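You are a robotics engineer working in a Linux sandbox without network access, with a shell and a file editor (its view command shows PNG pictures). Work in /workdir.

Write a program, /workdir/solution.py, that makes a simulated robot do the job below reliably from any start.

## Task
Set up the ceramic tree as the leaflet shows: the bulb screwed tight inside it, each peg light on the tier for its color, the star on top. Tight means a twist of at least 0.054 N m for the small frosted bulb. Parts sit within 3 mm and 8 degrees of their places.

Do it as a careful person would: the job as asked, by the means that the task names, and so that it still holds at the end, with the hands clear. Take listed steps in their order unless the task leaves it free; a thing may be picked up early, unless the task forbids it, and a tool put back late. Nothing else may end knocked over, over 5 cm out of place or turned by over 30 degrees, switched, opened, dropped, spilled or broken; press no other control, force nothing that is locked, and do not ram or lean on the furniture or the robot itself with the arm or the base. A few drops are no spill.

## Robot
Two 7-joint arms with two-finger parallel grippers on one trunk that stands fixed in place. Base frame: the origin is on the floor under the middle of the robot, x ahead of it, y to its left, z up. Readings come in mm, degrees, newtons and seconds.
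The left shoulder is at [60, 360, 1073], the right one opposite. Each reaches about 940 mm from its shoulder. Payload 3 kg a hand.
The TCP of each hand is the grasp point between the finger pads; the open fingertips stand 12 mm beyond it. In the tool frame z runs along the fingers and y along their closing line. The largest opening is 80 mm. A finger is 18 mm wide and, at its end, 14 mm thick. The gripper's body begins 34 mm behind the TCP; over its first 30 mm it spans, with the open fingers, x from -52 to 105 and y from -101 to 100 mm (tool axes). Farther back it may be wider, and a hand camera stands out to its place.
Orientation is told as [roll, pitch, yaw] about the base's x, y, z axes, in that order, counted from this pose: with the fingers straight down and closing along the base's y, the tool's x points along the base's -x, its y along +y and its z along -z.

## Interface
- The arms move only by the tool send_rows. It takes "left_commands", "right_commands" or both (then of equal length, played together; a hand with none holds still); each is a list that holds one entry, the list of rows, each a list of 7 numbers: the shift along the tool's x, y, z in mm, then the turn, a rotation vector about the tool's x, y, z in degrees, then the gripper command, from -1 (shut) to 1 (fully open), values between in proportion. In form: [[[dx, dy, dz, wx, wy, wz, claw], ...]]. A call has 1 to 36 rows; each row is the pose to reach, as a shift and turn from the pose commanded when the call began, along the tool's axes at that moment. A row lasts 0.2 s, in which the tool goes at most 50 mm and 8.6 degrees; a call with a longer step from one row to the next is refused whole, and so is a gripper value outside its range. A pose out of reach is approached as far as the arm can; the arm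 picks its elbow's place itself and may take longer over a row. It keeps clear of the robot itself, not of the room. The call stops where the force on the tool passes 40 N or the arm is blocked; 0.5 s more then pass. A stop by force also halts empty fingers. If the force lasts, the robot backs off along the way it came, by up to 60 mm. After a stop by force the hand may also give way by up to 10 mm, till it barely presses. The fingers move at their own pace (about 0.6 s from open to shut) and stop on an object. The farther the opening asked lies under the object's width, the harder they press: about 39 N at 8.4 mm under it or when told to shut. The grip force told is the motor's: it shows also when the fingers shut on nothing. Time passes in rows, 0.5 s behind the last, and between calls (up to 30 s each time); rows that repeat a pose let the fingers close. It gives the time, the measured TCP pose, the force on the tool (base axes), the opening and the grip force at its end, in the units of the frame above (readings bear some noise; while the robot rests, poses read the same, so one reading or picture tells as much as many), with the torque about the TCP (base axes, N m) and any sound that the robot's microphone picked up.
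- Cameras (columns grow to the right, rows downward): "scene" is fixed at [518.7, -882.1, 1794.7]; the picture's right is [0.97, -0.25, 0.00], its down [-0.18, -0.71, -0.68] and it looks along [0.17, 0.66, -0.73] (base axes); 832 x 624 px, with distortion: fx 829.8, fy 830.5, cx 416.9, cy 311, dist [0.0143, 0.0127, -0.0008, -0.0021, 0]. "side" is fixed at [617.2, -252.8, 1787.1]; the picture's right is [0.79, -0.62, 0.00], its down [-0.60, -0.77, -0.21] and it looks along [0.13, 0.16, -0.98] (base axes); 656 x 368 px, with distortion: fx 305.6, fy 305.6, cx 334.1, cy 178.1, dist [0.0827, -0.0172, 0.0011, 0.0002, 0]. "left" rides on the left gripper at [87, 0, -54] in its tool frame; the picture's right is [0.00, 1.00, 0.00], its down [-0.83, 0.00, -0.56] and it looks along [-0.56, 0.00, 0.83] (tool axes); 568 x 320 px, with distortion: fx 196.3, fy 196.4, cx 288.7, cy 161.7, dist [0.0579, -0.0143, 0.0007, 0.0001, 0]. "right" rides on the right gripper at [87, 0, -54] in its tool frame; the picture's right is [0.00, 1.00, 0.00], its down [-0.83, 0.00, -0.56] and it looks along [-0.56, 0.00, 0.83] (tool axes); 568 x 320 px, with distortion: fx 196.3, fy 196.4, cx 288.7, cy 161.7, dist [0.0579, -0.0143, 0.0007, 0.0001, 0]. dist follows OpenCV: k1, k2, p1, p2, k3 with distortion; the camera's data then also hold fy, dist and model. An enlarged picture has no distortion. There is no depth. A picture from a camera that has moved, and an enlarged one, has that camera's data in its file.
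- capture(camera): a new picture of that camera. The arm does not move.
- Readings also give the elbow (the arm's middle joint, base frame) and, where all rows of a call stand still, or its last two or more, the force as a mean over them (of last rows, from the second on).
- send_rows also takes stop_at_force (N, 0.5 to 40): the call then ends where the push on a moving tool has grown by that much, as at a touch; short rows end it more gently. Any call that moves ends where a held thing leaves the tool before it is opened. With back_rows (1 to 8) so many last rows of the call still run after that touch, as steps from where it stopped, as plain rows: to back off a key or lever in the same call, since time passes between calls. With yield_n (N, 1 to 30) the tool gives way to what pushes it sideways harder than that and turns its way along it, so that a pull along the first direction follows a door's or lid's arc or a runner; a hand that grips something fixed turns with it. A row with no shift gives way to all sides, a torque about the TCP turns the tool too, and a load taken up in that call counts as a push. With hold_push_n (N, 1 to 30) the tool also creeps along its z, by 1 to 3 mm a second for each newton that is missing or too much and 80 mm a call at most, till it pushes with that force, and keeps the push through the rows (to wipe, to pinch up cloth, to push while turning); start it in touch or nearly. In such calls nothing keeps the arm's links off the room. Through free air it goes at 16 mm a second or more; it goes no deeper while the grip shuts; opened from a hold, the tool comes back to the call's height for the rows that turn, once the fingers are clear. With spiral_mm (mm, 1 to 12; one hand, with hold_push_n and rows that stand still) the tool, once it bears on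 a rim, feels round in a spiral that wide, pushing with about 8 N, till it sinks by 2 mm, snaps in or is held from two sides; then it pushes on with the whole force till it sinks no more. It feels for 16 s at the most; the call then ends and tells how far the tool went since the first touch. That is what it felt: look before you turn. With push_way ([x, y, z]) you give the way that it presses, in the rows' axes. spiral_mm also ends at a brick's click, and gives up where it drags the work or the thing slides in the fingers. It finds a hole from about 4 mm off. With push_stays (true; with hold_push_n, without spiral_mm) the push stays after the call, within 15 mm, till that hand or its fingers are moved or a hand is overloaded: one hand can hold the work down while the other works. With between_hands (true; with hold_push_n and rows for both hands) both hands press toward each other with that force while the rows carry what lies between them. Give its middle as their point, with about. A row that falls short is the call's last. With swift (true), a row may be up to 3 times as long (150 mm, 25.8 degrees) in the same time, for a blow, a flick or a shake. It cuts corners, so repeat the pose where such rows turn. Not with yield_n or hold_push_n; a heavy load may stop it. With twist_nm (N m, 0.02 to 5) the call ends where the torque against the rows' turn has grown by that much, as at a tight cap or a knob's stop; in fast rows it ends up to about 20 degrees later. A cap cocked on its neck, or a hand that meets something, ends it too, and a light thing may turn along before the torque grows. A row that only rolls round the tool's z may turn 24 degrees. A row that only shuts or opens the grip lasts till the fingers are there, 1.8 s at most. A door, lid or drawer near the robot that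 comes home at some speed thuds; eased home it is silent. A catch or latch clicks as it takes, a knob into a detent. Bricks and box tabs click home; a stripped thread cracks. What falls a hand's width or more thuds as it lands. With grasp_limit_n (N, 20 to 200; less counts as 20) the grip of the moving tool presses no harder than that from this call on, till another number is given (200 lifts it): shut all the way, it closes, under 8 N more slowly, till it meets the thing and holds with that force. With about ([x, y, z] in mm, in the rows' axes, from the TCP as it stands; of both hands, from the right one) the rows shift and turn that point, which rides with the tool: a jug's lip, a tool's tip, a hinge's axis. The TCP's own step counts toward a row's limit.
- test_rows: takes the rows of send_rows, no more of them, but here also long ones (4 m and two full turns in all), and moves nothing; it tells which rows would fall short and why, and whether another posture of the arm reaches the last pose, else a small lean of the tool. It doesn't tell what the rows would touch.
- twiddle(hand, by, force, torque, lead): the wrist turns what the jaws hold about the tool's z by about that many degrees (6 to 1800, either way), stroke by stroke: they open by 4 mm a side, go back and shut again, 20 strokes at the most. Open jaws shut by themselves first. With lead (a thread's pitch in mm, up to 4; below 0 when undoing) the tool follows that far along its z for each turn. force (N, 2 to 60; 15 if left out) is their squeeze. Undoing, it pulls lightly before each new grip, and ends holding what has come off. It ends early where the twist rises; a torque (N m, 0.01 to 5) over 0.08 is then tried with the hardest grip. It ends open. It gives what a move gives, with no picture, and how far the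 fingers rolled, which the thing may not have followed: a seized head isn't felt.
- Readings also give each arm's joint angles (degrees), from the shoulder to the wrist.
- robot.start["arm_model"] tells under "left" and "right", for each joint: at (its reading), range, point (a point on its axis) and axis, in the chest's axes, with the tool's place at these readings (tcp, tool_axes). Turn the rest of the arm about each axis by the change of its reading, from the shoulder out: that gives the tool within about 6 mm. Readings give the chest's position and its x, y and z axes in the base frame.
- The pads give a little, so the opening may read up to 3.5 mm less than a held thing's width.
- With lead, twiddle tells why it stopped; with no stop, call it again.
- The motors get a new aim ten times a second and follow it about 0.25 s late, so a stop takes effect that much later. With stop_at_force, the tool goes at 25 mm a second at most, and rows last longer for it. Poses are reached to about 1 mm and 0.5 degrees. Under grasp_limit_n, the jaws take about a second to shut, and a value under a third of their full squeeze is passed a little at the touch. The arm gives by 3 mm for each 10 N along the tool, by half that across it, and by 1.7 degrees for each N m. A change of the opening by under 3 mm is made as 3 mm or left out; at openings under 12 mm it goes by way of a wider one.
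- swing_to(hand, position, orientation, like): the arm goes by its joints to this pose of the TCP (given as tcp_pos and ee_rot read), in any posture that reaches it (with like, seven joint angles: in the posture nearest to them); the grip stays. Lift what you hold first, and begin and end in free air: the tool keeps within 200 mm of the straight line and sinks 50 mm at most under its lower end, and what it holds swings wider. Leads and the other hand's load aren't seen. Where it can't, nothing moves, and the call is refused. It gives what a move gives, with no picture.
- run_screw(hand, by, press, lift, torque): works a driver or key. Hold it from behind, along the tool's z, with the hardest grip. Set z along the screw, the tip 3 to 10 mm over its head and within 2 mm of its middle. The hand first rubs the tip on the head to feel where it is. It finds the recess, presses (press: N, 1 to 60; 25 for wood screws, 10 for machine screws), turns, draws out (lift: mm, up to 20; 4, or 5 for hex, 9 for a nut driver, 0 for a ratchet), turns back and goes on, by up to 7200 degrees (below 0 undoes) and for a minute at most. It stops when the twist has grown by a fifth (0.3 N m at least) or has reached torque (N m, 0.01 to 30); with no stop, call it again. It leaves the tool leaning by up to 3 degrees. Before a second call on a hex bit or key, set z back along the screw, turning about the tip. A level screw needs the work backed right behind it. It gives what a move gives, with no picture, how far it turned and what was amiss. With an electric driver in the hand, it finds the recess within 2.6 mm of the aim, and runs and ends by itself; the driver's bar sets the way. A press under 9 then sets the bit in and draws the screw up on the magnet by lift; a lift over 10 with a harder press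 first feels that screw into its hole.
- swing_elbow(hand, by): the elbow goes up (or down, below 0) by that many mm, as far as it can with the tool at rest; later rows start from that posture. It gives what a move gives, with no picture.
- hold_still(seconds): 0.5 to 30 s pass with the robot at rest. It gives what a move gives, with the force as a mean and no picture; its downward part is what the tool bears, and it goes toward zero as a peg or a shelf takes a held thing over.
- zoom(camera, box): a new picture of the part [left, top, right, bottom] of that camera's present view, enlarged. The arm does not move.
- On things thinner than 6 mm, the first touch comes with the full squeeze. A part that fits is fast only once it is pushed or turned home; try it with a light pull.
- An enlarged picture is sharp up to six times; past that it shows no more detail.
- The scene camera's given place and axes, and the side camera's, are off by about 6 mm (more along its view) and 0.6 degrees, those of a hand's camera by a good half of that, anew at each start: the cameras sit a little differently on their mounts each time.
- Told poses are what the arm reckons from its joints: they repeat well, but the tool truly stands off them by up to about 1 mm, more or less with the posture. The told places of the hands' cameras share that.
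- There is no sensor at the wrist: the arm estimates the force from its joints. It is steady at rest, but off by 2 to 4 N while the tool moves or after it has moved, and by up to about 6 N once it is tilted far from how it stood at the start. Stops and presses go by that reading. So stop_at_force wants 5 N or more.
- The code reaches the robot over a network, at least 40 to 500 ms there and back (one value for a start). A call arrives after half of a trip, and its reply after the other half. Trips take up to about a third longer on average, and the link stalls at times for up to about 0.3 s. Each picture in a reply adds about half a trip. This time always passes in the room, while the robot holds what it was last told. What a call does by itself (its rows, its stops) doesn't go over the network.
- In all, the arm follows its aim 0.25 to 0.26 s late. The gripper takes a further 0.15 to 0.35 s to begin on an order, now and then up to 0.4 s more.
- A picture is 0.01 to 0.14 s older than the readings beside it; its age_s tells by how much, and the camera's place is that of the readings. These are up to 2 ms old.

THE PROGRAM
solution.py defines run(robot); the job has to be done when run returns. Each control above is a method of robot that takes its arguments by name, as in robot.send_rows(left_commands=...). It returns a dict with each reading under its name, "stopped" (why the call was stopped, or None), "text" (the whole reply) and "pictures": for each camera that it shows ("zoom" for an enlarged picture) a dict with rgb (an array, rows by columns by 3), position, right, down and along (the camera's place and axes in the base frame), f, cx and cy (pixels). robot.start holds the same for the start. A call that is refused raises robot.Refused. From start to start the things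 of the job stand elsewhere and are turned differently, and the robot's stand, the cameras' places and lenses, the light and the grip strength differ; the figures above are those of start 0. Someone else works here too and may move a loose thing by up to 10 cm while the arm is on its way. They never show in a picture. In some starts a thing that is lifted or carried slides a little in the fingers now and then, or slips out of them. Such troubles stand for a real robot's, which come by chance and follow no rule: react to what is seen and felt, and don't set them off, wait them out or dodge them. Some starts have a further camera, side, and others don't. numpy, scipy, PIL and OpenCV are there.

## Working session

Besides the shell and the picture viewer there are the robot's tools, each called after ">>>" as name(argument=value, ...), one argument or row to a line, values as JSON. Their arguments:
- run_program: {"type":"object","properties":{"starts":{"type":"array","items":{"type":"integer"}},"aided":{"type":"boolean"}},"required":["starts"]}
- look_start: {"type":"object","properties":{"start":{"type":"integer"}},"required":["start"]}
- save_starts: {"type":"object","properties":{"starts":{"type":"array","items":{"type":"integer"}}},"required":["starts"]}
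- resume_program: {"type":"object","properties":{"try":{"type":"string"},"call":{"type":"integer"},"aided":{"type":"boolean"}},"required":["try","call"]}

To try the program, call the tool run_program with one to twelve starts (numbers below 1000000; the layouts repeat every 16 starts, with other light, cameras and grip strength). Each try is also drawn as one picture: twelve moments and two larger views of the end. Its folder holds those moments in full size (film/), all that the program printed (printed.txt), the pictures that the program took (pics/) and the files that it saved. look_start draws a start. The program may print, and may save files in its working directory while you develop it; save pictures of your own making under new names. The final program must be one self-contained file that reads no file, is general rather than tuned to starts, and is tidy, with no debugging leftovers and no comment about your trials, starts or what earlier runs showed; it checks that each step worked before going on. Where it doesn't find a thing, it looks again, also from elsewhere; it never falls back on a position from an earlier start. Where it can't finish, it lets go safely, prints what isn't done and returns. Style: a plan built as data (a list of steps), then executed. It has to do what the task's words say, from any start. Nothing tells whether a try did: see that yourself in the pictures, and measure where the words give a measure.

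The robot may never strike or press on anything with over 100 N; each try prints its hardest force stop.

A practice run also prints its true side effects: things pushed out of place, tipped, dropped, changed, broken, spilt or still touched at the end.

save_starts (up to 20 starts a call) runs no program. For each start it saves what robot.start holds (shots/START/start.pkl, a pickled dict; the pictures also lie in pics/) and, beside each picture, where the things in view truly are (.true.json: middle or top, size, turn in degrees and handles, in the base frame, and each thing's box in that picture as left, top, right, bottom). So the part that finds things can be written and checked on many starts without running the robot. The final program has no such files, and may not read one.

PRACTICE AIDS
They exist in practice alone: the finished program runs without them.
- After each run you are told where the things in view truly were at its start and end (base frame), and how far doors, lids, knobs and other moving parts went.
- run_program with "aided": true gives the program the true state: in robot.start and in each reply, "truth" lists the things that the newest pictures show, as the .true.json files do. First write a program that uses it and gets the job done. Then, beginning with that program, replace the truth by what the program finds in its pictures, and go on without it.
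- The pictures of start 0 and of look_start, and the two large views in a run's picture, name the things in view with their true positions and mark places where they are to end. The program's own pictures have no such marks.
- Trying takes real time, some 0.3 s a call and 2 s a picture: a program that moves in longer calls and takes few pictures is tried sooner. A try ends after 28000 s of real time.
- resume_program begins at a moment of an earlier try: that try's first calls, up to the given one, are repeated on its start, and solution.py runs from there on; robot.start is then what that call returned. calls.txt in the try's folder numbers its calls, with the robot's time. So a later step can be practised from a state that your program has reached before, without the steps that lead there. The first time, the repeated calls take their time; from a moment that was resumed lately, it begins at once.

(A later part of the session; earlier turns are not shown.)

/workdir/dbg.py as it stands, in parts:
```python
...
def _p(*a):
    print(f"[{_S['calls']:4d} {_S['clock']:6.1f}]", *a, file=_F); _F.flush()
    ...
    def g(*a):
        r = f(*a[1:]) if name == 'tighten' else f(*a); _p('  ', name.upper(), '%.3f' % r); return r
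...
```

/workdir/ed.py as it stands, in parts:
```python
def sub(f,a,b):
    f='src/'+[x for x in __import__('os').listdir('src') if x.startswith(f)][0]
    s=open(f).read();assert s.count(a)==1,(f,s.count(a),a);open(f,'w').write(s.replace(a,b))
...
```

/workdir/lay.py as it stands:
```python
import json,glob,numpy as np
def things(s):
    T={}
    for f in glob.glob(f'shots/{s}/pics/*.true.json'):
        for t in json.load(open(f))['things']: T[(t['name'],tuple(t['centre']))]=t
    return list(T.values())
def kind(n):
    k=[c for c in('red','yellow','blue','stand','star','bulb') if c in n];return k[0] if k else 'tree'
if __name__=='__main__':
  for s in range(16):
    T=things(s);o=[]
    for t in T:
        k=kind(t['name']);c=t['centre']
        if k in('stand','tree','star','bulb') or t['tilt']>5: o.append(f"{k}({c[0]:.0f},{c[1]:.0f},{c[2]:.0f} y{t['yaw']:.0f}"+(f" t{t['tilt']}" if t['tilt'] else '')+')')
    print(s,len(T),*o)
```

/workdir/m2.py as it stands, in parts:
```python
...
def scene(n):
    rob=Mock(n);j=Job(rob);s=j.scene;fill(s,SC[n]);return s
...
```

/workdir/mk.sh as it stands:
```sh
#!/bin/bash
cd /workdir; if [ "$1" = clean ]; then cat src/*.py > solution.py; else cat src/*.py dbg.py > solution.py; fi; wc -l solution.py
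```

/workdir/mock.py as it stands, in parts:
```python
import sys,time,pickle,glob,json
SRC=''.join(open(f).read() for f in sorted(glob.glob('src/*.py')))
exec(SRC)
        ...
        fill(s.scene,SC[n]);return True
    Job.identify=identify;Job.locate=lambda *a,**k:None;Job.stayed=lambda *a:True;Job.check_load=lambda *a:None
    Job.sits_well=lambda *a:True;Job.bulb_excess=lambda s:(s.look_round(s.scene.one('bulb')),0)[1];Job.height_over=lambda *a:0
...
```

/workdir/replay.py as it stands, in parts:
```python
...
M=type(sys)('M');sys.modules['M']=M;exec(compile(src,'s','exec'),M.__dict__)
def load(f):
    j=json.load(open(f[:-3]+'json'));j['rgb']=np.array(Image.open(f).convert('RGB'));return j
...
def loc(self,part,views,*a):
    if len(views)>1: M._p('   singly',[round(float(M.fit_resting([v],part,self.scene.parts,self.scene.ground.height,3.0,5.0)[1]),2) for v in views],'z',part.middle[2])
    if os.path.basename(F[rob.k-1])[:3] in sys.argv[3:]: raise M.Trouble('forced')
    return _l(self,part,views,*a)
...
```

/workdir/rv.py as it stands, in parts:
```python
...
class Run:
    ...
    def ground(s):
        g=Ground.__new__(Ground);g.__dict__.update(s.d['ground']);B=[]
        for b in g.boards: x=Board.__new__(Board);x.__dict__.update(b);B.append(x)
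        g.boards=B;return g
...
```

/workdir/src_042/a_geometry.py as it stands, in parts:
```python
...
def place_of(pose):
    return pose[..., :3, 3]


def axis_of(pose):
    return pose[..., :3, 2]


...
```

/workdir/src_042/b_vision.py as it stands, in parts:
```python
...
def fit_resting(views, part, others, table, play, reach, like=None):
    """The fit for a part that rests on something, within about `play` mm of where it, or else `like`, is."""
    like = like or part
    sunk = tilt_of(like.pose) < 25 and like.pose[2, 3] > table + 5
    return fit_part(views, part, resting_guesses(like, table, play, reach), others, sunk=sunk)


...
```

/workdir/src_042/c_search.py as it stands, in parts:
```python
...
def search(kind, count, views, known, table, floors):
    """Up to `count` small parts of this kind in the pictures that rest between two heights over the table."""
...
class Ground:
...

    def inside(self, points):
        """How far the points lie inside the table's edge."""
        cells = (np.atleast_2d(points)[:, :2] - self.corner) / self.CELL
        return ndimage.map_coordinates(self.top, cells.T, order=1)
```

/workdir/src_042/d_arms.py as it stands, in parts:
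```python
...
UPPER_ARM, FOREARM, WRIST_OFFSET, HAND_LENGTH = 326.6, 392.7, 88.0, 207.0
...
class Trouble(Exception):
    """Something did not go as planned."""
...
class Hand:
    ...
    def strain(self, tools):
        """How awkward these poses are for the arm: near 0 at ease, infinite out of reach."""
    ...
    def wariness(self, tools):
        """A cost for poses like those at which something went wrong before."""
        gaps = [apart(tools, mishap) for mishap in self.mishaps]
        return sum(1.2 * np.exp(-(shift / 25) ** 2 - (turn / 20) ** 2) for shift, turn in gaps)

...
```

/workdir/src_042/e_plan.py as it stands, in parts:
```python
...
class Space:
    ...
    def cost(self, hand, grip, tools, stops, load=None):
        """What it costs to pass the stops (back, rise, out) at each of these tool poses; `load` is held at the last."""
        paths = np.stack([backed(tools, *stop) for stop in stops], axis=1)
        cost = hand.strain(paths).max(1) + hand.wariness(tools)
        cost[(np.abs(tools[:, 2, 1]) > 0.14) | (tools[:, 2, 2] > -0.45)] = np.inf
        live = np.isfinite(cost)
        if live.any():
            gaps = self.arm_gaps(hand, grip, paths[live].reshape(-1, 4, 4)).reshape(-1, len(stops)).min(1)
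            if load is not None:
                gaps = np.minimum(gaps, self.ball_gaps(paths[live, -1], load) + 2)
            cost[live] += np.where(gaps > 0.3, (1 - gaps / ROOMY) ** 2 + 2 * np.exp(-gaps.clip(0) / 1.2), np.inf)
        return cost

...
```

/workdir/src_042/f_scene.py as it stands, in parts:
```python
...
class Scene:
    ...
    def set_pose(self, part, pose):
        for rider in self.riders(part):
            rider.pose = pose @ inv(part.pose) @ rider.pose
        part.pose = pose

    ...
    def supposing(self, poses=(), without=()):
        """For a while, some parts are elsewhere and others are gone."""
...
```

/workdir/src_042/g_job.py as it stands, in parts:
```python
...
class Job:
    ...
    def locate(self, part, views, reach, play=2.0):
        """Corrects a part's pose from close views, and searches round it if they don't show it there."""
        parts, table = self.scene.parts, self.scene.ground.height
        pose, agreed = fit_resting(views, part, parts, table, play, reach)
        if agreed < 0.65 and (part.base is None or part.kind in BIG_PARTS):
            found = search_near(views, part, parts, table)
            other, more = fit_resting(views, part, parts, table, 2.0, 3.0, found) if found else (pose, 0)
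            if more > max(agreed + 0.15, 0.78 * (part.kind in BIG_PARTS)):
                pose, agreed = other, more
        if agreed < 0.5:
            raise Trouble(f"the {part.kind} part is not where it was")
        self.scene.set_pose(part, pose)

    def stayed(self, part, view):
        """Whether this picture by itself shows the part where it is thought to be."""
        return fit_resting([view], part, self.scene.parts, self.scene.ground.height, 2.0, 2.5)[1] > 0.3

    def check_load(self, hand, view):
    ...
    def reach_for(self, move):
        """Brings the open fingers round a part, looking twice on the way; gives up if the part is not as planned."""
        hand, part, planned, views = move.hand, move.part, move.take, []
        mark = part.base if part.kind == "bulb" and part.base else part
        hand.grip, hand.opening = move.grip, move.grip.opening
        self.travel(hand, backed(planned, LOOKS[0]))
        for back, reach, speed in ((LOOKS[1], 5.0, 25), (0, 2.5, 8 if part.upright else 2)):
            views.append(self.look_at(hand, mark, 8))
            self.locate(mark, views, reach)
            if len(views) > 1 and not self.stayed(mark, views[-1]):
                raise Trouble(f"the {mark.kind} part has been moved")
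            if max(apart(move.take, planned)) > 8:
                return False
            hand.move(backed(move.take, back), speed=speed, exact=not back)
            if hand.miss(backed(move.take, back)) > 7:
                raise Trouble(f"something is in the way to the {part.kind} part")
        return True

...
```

```bash
cd /workdir && cat > x3.py <<'EOF'
from ed import *
sub('g','''        if agreed < 0.5:
            raise Trouble(f"the {part.kind} part is not where it was")
        self.scene.set_pose(part, pose)

    def stayed(self, part, view):
        """Whether this picture by itself shows the part where it is thought to be."""
        return fit_resting([view], part, self.scene.parts, self.scene.ground.height, 2.0, 2.5)[1] > 0.3
''','''        with self.scene.supposing([(part, pose)]):
            if agreed < 0.5 and min(self.agreement(part, view) for view in views) < 0.7:
                raise Trouble(f"the {part.kind} part is not where it was")
        self.scene.set_pose(part, pose)

    def agreement(self, part, view):
        """How well this picture by itself shows the part at about the place where it is thought to be."""
        return fit_resting([view], part, self.scene.parts, self.scene.ground.height, 2.0, 2.5)[1]
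''')
sub('g','''            if len(views) > 1 and not self.stayed(mark, views[-1]):''','''            if len(views) > 1 and self.agreement(mark, views[-1]) < 0.3:''')
sub('c','''    def inside(self, points):''','''    def overhang(self, points):
        """How far the points lie to the left or the right of what is seen of the table; furniture may stand there."""
        right, left = self.corner[1] + self.CELL * np.flatnonzero(self.top.any(0))[[0, -1]]
        return np.maximum(points[..., 1] - left, right - points[..., 1])

    def inside(self, points):''')
sub('e','''        cost = hand.strain(paths).max(1) + hand.wariness(tools)
''','''        overhang = self.ground.overhang(place_of(paths) - HAND_LENGTH * axis_of(paths)).max(1)
        cost = hand.strain(paths).max(1) + hand.wariness(tools) + np.interp(overhang, [-50, 40], [0, 3])
''')
EOF
python3 x3.py && sed -i 's/Job.stayed=lambda \*a:True;/Job.stayed=Job.agreement=lambda *a:1;/' mock.py
sed -n 84,97p src/f_scene.py; nproc
sed "s#src/\*.py#src_042/*.py#" mock.py > mock_old.py
export OMP_NUM_THREADS=1
for k in 0,1,2,3 4,5,6,7 8,9,10,11 12,13,14,15; do timeout 500 python3 mock.py $k > tmp/new_$k.txt 2>&1 & done; wait
cat tmp/new_0,* tmp/new_4,* tmp/new_8,* tmp/new_12,* | grep -v "tree is set up" | sed -E 's/ Ltree>.*//' | cut -c1-200; ls *.py | tr '\n' ' '
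```

```text
    @contextmanager
    def supposing(self, poses=(), without=()):
        """For a while, some parts are elsewhere and others are gone."""
        before = [(part, part.pose) for part in self.parts]
        for part, pose in poses:
            self.set_pose(part, pose)
        self.parts = [part for part in self.parts if part not in without]
        try:
            yield
        finally:
            self.parts = [part for part, _ in before]
            for part, pose in before:
                part.pose = pose

2
0 OK site [669.9  50.  750.8] t74 calls 316 rows 3099 Rblue~0.2 Lbulb~2.9 Lstan~0.9 Lbulb>1.2 Rred~3.9
1 OK site [640.  20. 752.] t26 calls 300 rows 2891 Rred~0.4 Rblue~0.6 Lbulb~2.7 Rstan~0.2 Lbulb>2.3
2 OK site [750.1  90.  750.3] t32 calls 293 rows 2766 Rbulb~2.8 Ryell~2.2 Lstan~1.1 Lbulb>2.3
3 OK site [700.1 110.  751.5] t32 calls 289 rows 2711 Ryell~0.1 Rbulb~5.0 Lstan~0.4 Rbulb>1.5
4 OK site [669.9  20.  750.4] t33 calls 302 rows 2966 Lbulb~3.0 Rred~0.8 Rred~8.3 Rstan~0.9 Lbulb>1.7
5 OK site [769.9 110.  751.5] t65 calls 298 rows 2827 Rred~4.1 Rred~2.2 Lbulb~5.9 Lstan~0.2 Rbulb>1.4
6 OK site [740.   30.  751.5] t27 calls 291 rows 2701 Rblue~0.1 Lbulb~2.8 Lstan~0.7 Lbulb>1.4
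7 OK site [729.9  80.  750.4] t18 calls 268 rows 2464 Lbulb~2.1 Lstan~0.4 Lbulb>1.2
8 OK site [710.    0.  748.6] t43 calls 286 rows 2685 Lred~0.3 Rblue~0.0 Rbulb~4.9 Rstan~0.9 Rbulb>1.7
9 OK site [629.8 -10.  749.1] t42 calls 314 rows 3033 Ryell~0.2 Lbulb~1.9 Rblue~0.1 Rred~0.4 Rred~2.5 Rstan~0.6 Lbulb>1.4
10 OK site [720.1  80.  749. ] t30 calls 301 rows 2766 Ryell~0.4 Rblue~0.3 Lbulb~2.2 Lstan~0.2 Rbulb>1.4
11 OK site [770.   90.  751.4] t24 calls 275 rows 2547 Lbulb~2.1 Lstan~0.5 Rbulb>2.4
12 OK site [770.   80.  750.5] t19 calls 265 rows 2483 Lstan~0.3 Lbulb>1.9
13 OK site [770.1  80.  750.4] t25 calls 289 rows 2680 Ryell~0.1 Lbulb~2.9 Lstan~0.4 Rbulb>1.9
14 OK site [739.8  60.  749.7] t24 calls 307 rows 2882 Rred~0.2 Lred~0.1 Ryell~0.1 Rred~3.4 Lyell~2.4 Lstan~0.7 Lbulb>2.9
15 OK site [730.1  40.  751.3] t91 calls 334 rows 3119 Lred~0.4 Ryell~0.0 Rred~4.1 Lbulb~6.2 Lstan~1.2 Lbulb>2.1
base.py bench.py d2.py dbg.py dump.py ed.py exp.py exp_head.py g1.py g2.py g3.py g4.py g5.py g6.py ik.py lay.py m2.py m3.py m4.py mc.py mc2.py mc3.py mc4.py mc5.py mc6.py mkscenes.py mock.py mock2.py mock_old.py mont.py off.py p1.py p2.py p3.py p4.py p5.py p6.py pv.py replay.py res.py rv.py solution.py st.py stress.py syn.py syp.py t1.py t10.py t11.py t12.py t13.py t2.py t20.py t21.py t22.py t23.py t24.py t25.py t26.py t27.py t28.py t29.py t3.py t30.py t31.py t32.py t33.py t34.py t35.py t36.py t37.py t4.py t40.py t41.py t42.py t43.py t44.py t45.py t46.py t47.py t48.py t49.py t5.py t50.py t51.py t52.py t53.py t54.py t55.py t56.py t57.py t58.py t59.py t6.py t60.py t61.py t62.py t63.py t64.py t65.py t66.py t67.py t68.py t69.py t7.py t70.py t71.py t72.py t73.py t74.py t75.py t75b.py t76.py t77.py t78.py t79.py t8.py t80.py t81.py t82.py t83.py t84.py t85.py t86.py t87.py t88.py t9.py t90.py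 uv.py v0.py x1.py x2.py x3.py 
```

```bash
cd /workdir && export OMP_NUM_THREADS=1; python3 - <<'EOF'
s=open('replay.py').read().replace("src_042/","src/")
s=s.replace("if len(views)>1: M._p('   singly'","if 0: M._p('   singly'")
open('replay2.py','w').write(s)
EOF
timeout 400 python3 replay2.py runs/042_start6016 82; grep -vE "send_rows" tmp/rp/dbg.txt | cut -c1-190 | grep -E "bulb|TROUBLE"
python3 - <<'EOF'
import re,glob,numpy as np,pickle
from scipy.spatial.transform import Rotation
out=[]
for f in sorted(glob.glob('runs/0[34]*/dbg.txt')):
    try: g=pickle.load(open(f[:-3]+'pkl','rb'))['ground'];c=np.flatnonzero(g['top'].any(0))[[0,-1]]*2+g['corner'][1]
    except Exception: continue
    best=-999
    for l in open(f):
        m=re.search(r'send_rows [lr] \[([^\]]*)\] \[([^\]]*)\]',l)
        if m:
            p=np.array(m[1].split(),float);o=np.array(m[2].split(),float)
            if p[2]>950: continue
            y=(p+207*Rotation.from_euler('xyz',o,degrees=True).apply([0,0,1]))[1];best=max(best,y-c[1],c[0]-y)
    out.append((round(best),f[5:18]))
print(sorted(out)[::-1])
EOF
```

```text
Could not set the stand within reach: list index out of range.
[  23    0.0]       bulb [640.4 359.9 773.6] tilt 90 
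[  28    0.0]   fit locate bulb [26, 28] q 0.52 moved [-1.8  0.5 -3.9] turn [-0.1 -0.8  1. ] 
[  28    0.0]   fit locate bulb [26, 28] q 0.53 moved [-1.9  0.5 -3.9] turn [ 1.1 -1.1  1.1] 
[  55    0.0] MOVE left bulb park lying [634.2 361.2 774.5] [ 0.  0. 81.] -> [681.1 464.3 765.5] [ -0.  -0. -15.] cost 3.60 skew 0.0 w 53
[  57    0.0]   fit locate bulb [57] q 0.88 moved [0.6 1.  0. ] turn [ 0.   0.  -0.5] 
[  57    0.0] TROUBLE run:2363 | bring_stand:2208 | free:2220 | <genexpr>:2220 | <genexpr>:2220 | park:2127 | transfer:2103 | pick:2448 | reach_for:1982 | move:2454 | move:1044 | send:1013 l
[(305, '039_start5023'), (152, '030_start3023'), (141, '033_start4014'), (113, '040_start5018'), (112, '039_start5018'), (84, '043_start6016'), (78, '033_start4004'), (72, '039_start5012'), (71, '030_start3012'), (65, '039_start5024'), (55, '033_start4008'), (47, '039_start5016'), (28, '030_start3024'), (24, '033_start4000'), (15, '030_start3033'), (14, '040_start5023'), (14, '033_start4015'), (14, '033_start4009'), (12, '039_start5017'), (12, '030_start3017'), (11, '040_start5017'), (7, '039_start5013'), (5, '030_start3029'), (5, '030_start3013'), (3, '039_start5011'), (2, '040_start5011'), (-8, '034_start4001'), (-9, '033_start4003'), (-10, '030_start3025'), (-16, '030_start3026'), (-32, '039_start5014'), (-32, '030_start3030'), (-47, '033_start4005'), (-51, '035_start4001'), (-51, '032_start3017'), (-92, '033_start4002'), (-92, '030_start3031'), (-103, '038_start5011'), (-103, '033_start4001'), (-105, '039_start5015'), (-105, '036_start4013'), (-105, '033_start4012'), (-132, '030_start3020'), (-356, '033_start4013')]
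```

```bash
cd /workdir && export OMP_NUM_THREADS=1; sed -e 's/^src=.*/&;src=src.replace("if agreed < 0.5 and min(","if agreed < 0.6 and min(").replace("[0, 3])\\n","[0, 0])\\n")/' replay2.py > replay3.py; timeout 300 python3 replay3.py runs/042_start6016 162 082 138; grep -E "bulb|TROUBLE" tmp/rp/dbg.txt | grep -E "fit|TROUBLE" | cut -c1-130; cat stress.py | head -60
```

```text
Could not set the stand within reach: forced.
Could not look closely at the parts that lie: forced.
[  28    0.0]   fit locate bulb [26, 28] q 0.52 moved [-1.8  0.5 -3.9] turn [-0.1 -0.8  1. ] 
[  28    0.0]   fit locate bulb [26, 28] q 0.53 moved [-1.9  0.5 -3.9] turn [ 1.1 -1.1  1.1] 
[  28    0.0]   fit agreement bulb [26] q 0.85 moved [ 1.5 -0.9  1. ] turn [ 0.2  1.4 -1. ] 
[  28    0.0]   fit agreement bulb [28] q 0.91 moved [0.7 1.3 1.1] turn [-0.1 -0.4  0.4] 
[  57    0.0]   fit locate bulb [57] q 0.88 moved [0.6 1.  0. ] turn [ 0.   0.  -0.5] 
[  59    0.0] TROUBLE run:2363 | bring_stand:2208 | free:2220 | <genexpr>:2220 | <genexpr>:2220 | park:2127 | transfer:2103 | pick
[  79    0.0]   fit locate bulb [77, 79] q 0.54 moved [-1.9  0.7 -1.2] turn [-0.3 -1.6  0.6] 
[  79    0.0]   fit locate bulb [77, 79] q 0.52 moved [-1.9  0.7 -1.3] turn [ 1.  -2.   0.8] 
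[  79    0.0]   fit agreement bulb [77] q 0.84 moved [ 1.4 -0.9  0.8] turn [ 0.2  1.4 -1. ] 
[  79    0.0]   fit agreement bulb [79] q 0.90 moved [0.5 1.  0.8] turn [-0.1 -0.3  0.4] 
[  92    0.0]   fit locate bulb [92] q 0.83 moved [0.6 0.5 0. ] turn [-0. -0. -0.] 
[  94    0.0]   fit locate bulb [92, 94] q 0.62 moved [-0.   0.2  0. ] turn [ 0.  -0.  -0.1] 
[  94    0.0]   fit agreement bulb [94] q 0.76 moved [-0.1  0.9  0. ] turn [-0.  -0.   0.8] 
[ 106    0.0] TROUBLE run:2363 | examine:1955 | loc:38 forced
[ 126    0.0]   fit locate bulb [124, 126] q 0.65 moved [-0.4 -0.3  0.1] turn [-0.3  0.1  0.1] 
[ 126    0.0]   fit locate bulb [124, 126] q 0.66 moved [-0.4 -0.3  0.1] turn [-0.2  0.1  0.1] 


# ======== stress: wrong table height, false alarm about the tree
_id2 = Job.identify
def identify(self, views):
    first = self.scene.ground is None
    r = _id2(self, views)
    if first and self.scene.ground is not None:
        s = self.scene; d = 750 + (5 if int(s.one('stand').pose[0, 3] * 10) % 2 else -5) - s.ground.height
        s.ground.height += d
        for p in s.parts:
            if p.kind != 'tree': p.pose = shifted(p.pose, d * UP)
        _p('STRESS table', s.ground.height)
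    return r
Job.identify = identify
_gauge = Scene.gauge
def gauge(self, part):
    _gauge(self, part); _p('   GAUGE', part.kind, '%.1f' % self.ground.height)
Scene.gauge = gauge
_mount = Job.mount
def mount(self, kind):
    if kind == 'yellow' and 'alarm' not in _S:
        _S['alarm'] = 1; self.scene.one('tree').base = None; _p('STRESS alarm'); return
    _mount(self, kind)
Job.mount = mount
```

```bash
cd /workdir && ./mk.sh clean && cp solution.py tmp/sol_044_clean.py && python3 -c "
import ast,re,collections
s=open('solution.py').read();t=ast.parse(s)
print(max(len(l) for l in s.splitlines()), s.count('print('), 'open(' in s, 'truth' in s)
w=collections.Counter(re.findall(r'\w+',s))
print([n.name for n in ast.walk(t) if isinstance(n,(ast.FunctionDef,ast.ClassDef)) and w[n.name]<2])"; diff tmp/sol_042_clean.py solution.py
```

```text
2374 solution.py
120 2 False False
[]
873a874,878
>     def overhang(self, points):
>         """How far the points lie to the left or the right of what is seen of the table; furniture may stand there."""
>         right, left = self.corner[1] + self.CELL * np.flatnonzero(self.top.any(0))[[0, -1]]
>         return np.maximum(points[..., 1] - left, right - points[..., 1])
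> 
1306c1311,1312
<         cost = hand.strain(paths).max(1) + hand.wariness(tools)
---
>         overhang = self.ground.overhang(place_of(paths) - HAND_LENGTH * axis_of(paths)).max(1)
>         cost = hand.strain(paths).max(1) + hand.wariness(tools) + np.interp(overhang, [-50, 40], [0, 3])
1885,1886c1891,1893
<         if agreed < 0.5:
<             raise Trouble(f"the {part.kind} part is not where it was")
---
>         with self.scene.supposing([(part, pose)]):
>             if agreed < 0.5 and min(self.agreement(part, view) for view in views) < 0.7:
>                 raise Trouble(f"the {part.kind} part is not where it was")
1889,1891c1896,1898
<     def stayed(self, part, view):
<         """Whether this picture by itself shows the part where it is thought to be."""
<         return fit_resting([view], part, self.scene.parts, self.scene.ground.height, 2.0, 2.5)[1] > 0.3
---
>     def agreement(self, part, view):
>         """How well this picture by itself shows the part at about the place where it is thought to be."""
>         return fit_resting([view], part, self.scene.parts, self.scene.ground.height, 2.0, 2.5)[1]
1971c1978
<             if len(views) > 1 and not self.stayed(mark, views[-1]):
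---
>             if len(views) > 1 and self.agreement(mark, views[-1]) < 0.3:
```

```bash
cd /workdir && ls -t mc*.py mock2.py | head -3; cat $(ls -t mc*.py mock2.py | head -1) | cut -c1-220 | head -50
```

```text
mock2.py
mc5.py
mc6.py
import sys,time,pickle,glob,json
SRC=''.join(open(f).read() for f in sorted(glob.glob('src/*.py')))
exec(SRC)
import lay
np.set_printoptions(precision=1,suppress=True,linewidth=170)
class Mock:
    class Refused(Exception): pass
    def __init__(s,n):
        s.start=pickle.load(open(f'shots/{n}/start.pkl','rb'));s.r={k:v for k,v in s.start.items() if k!='pictures'};s.r['stopped']=None;s.calls=0;s.rows=0
    def send_rows(s,left_commands=None,right_commands=None,**k):
        h='left' if left_commands else 'right';R=np.array((left_commands or right_commands)[0]);assert len(R)<=36
        d=np.diff(np.vstack([np.zeros(7),R]),axis=0);rot=Rotation.from_rotvec(np.vstack([np.zeros(3),R[:,3:6]]),degrees=True)
        assert norm(d[:,:3],axis=1).max()<=50 and np.degrees((rot[:-1].inv()*rot[1:]).magnitude()).max()<=8.6,d
        T=tool_frame(s.r[h+'_tcp_pos'],s.r[h+'_ee_rot']);M=frame(R[-1,:3]);M[:3,:3]=rot[-1].as_matrix();T=T@M
        s.r=dict(s.r);s.r[h+'_tcp_pos']=place_of(T);s.r[h+'_ee_rot']=orientation_of(T);hand=[x for x in s.job.hands if x.name==h][0]
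        s.r[h+'_width']=max((R[-1,6]+1)*40,hand.grip.width);s.r[h+'_contact_force']=[0,0,0];s.r[h+'_ft_torque']=[0,0,.2*(R[-1,6]<-.9)];s.calls+=1;s.rows+=len(R);return s.r
    def test_rows(s,**k): return {}
    def twiddle(s,by,**k): return {**s.r,'fingers rolled':by}
def true_parts(n):
    out=[]
    for t in lay.things(n):
        k=lay.kind(t['name']);c=np.array(t['centre'],float);H={'stand':24,'tree':98.5,'star':29.5,'bulb':26.5}.get(k,19.5)
        if t['tilt']<5: p=frame([*c[:2],t['foot_top_z'][0]],yaw=t['yaw'])
        else: p=frame(c,pitch=t['tilt'],yaw=AXES.get((n,k),0))@frame(-H*UP)
        out.append(Part(k,p))
    return out
def fill(s,sc):
    P,G=sc;s.parts=[Part(k,p) for k,p in P];g=Ground.__new__(Ground);g.__dict__.update(G);s.ground=g
    B=[]
    for b in G['boards']:
        x=Board.__new__(Board);x.__dict__.update(b);B.append(x)
    g.boards=B;g.far_end=max(p.middle[0] for p in s.parts)+85;s.level(g.height)
if __name__=='__main__':
  SC=pickle.load(open('tmp/scenes.pkl','rb'))
  for n in map(int,sys.argv[1].split(',')):
    rob=Mock(n);t0=time.time();LOG=[]
    oi=Job.__init__
    def init(s,r): oi(s,r);rob.job=s
    Job.__init__=init
    Hand.zoom=lambda s,box:None;Hand.calibrate=lambda s:True
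    def identify(s,views):
        if s.scene.parts: return True
        fill(s.scene,SC[n]);return True
    Job.identify=identify;Job.locate=lambda *a,**k:None;Job.check_load=lambda *a:None
    Job.sits_well=lambda *a:True;Job.bulb_excess=lambda s:(s.look_round(s.scene.one('bulb')),0)[1];Job.height_over=lambda *a:0
    class V: eye=np.zeros(3)
    Hand.zoom=lambda s,box:V
    op=Job.pick
    def pick(s,m):
        T=m.take;G=m.goal@m.grip.tool
```

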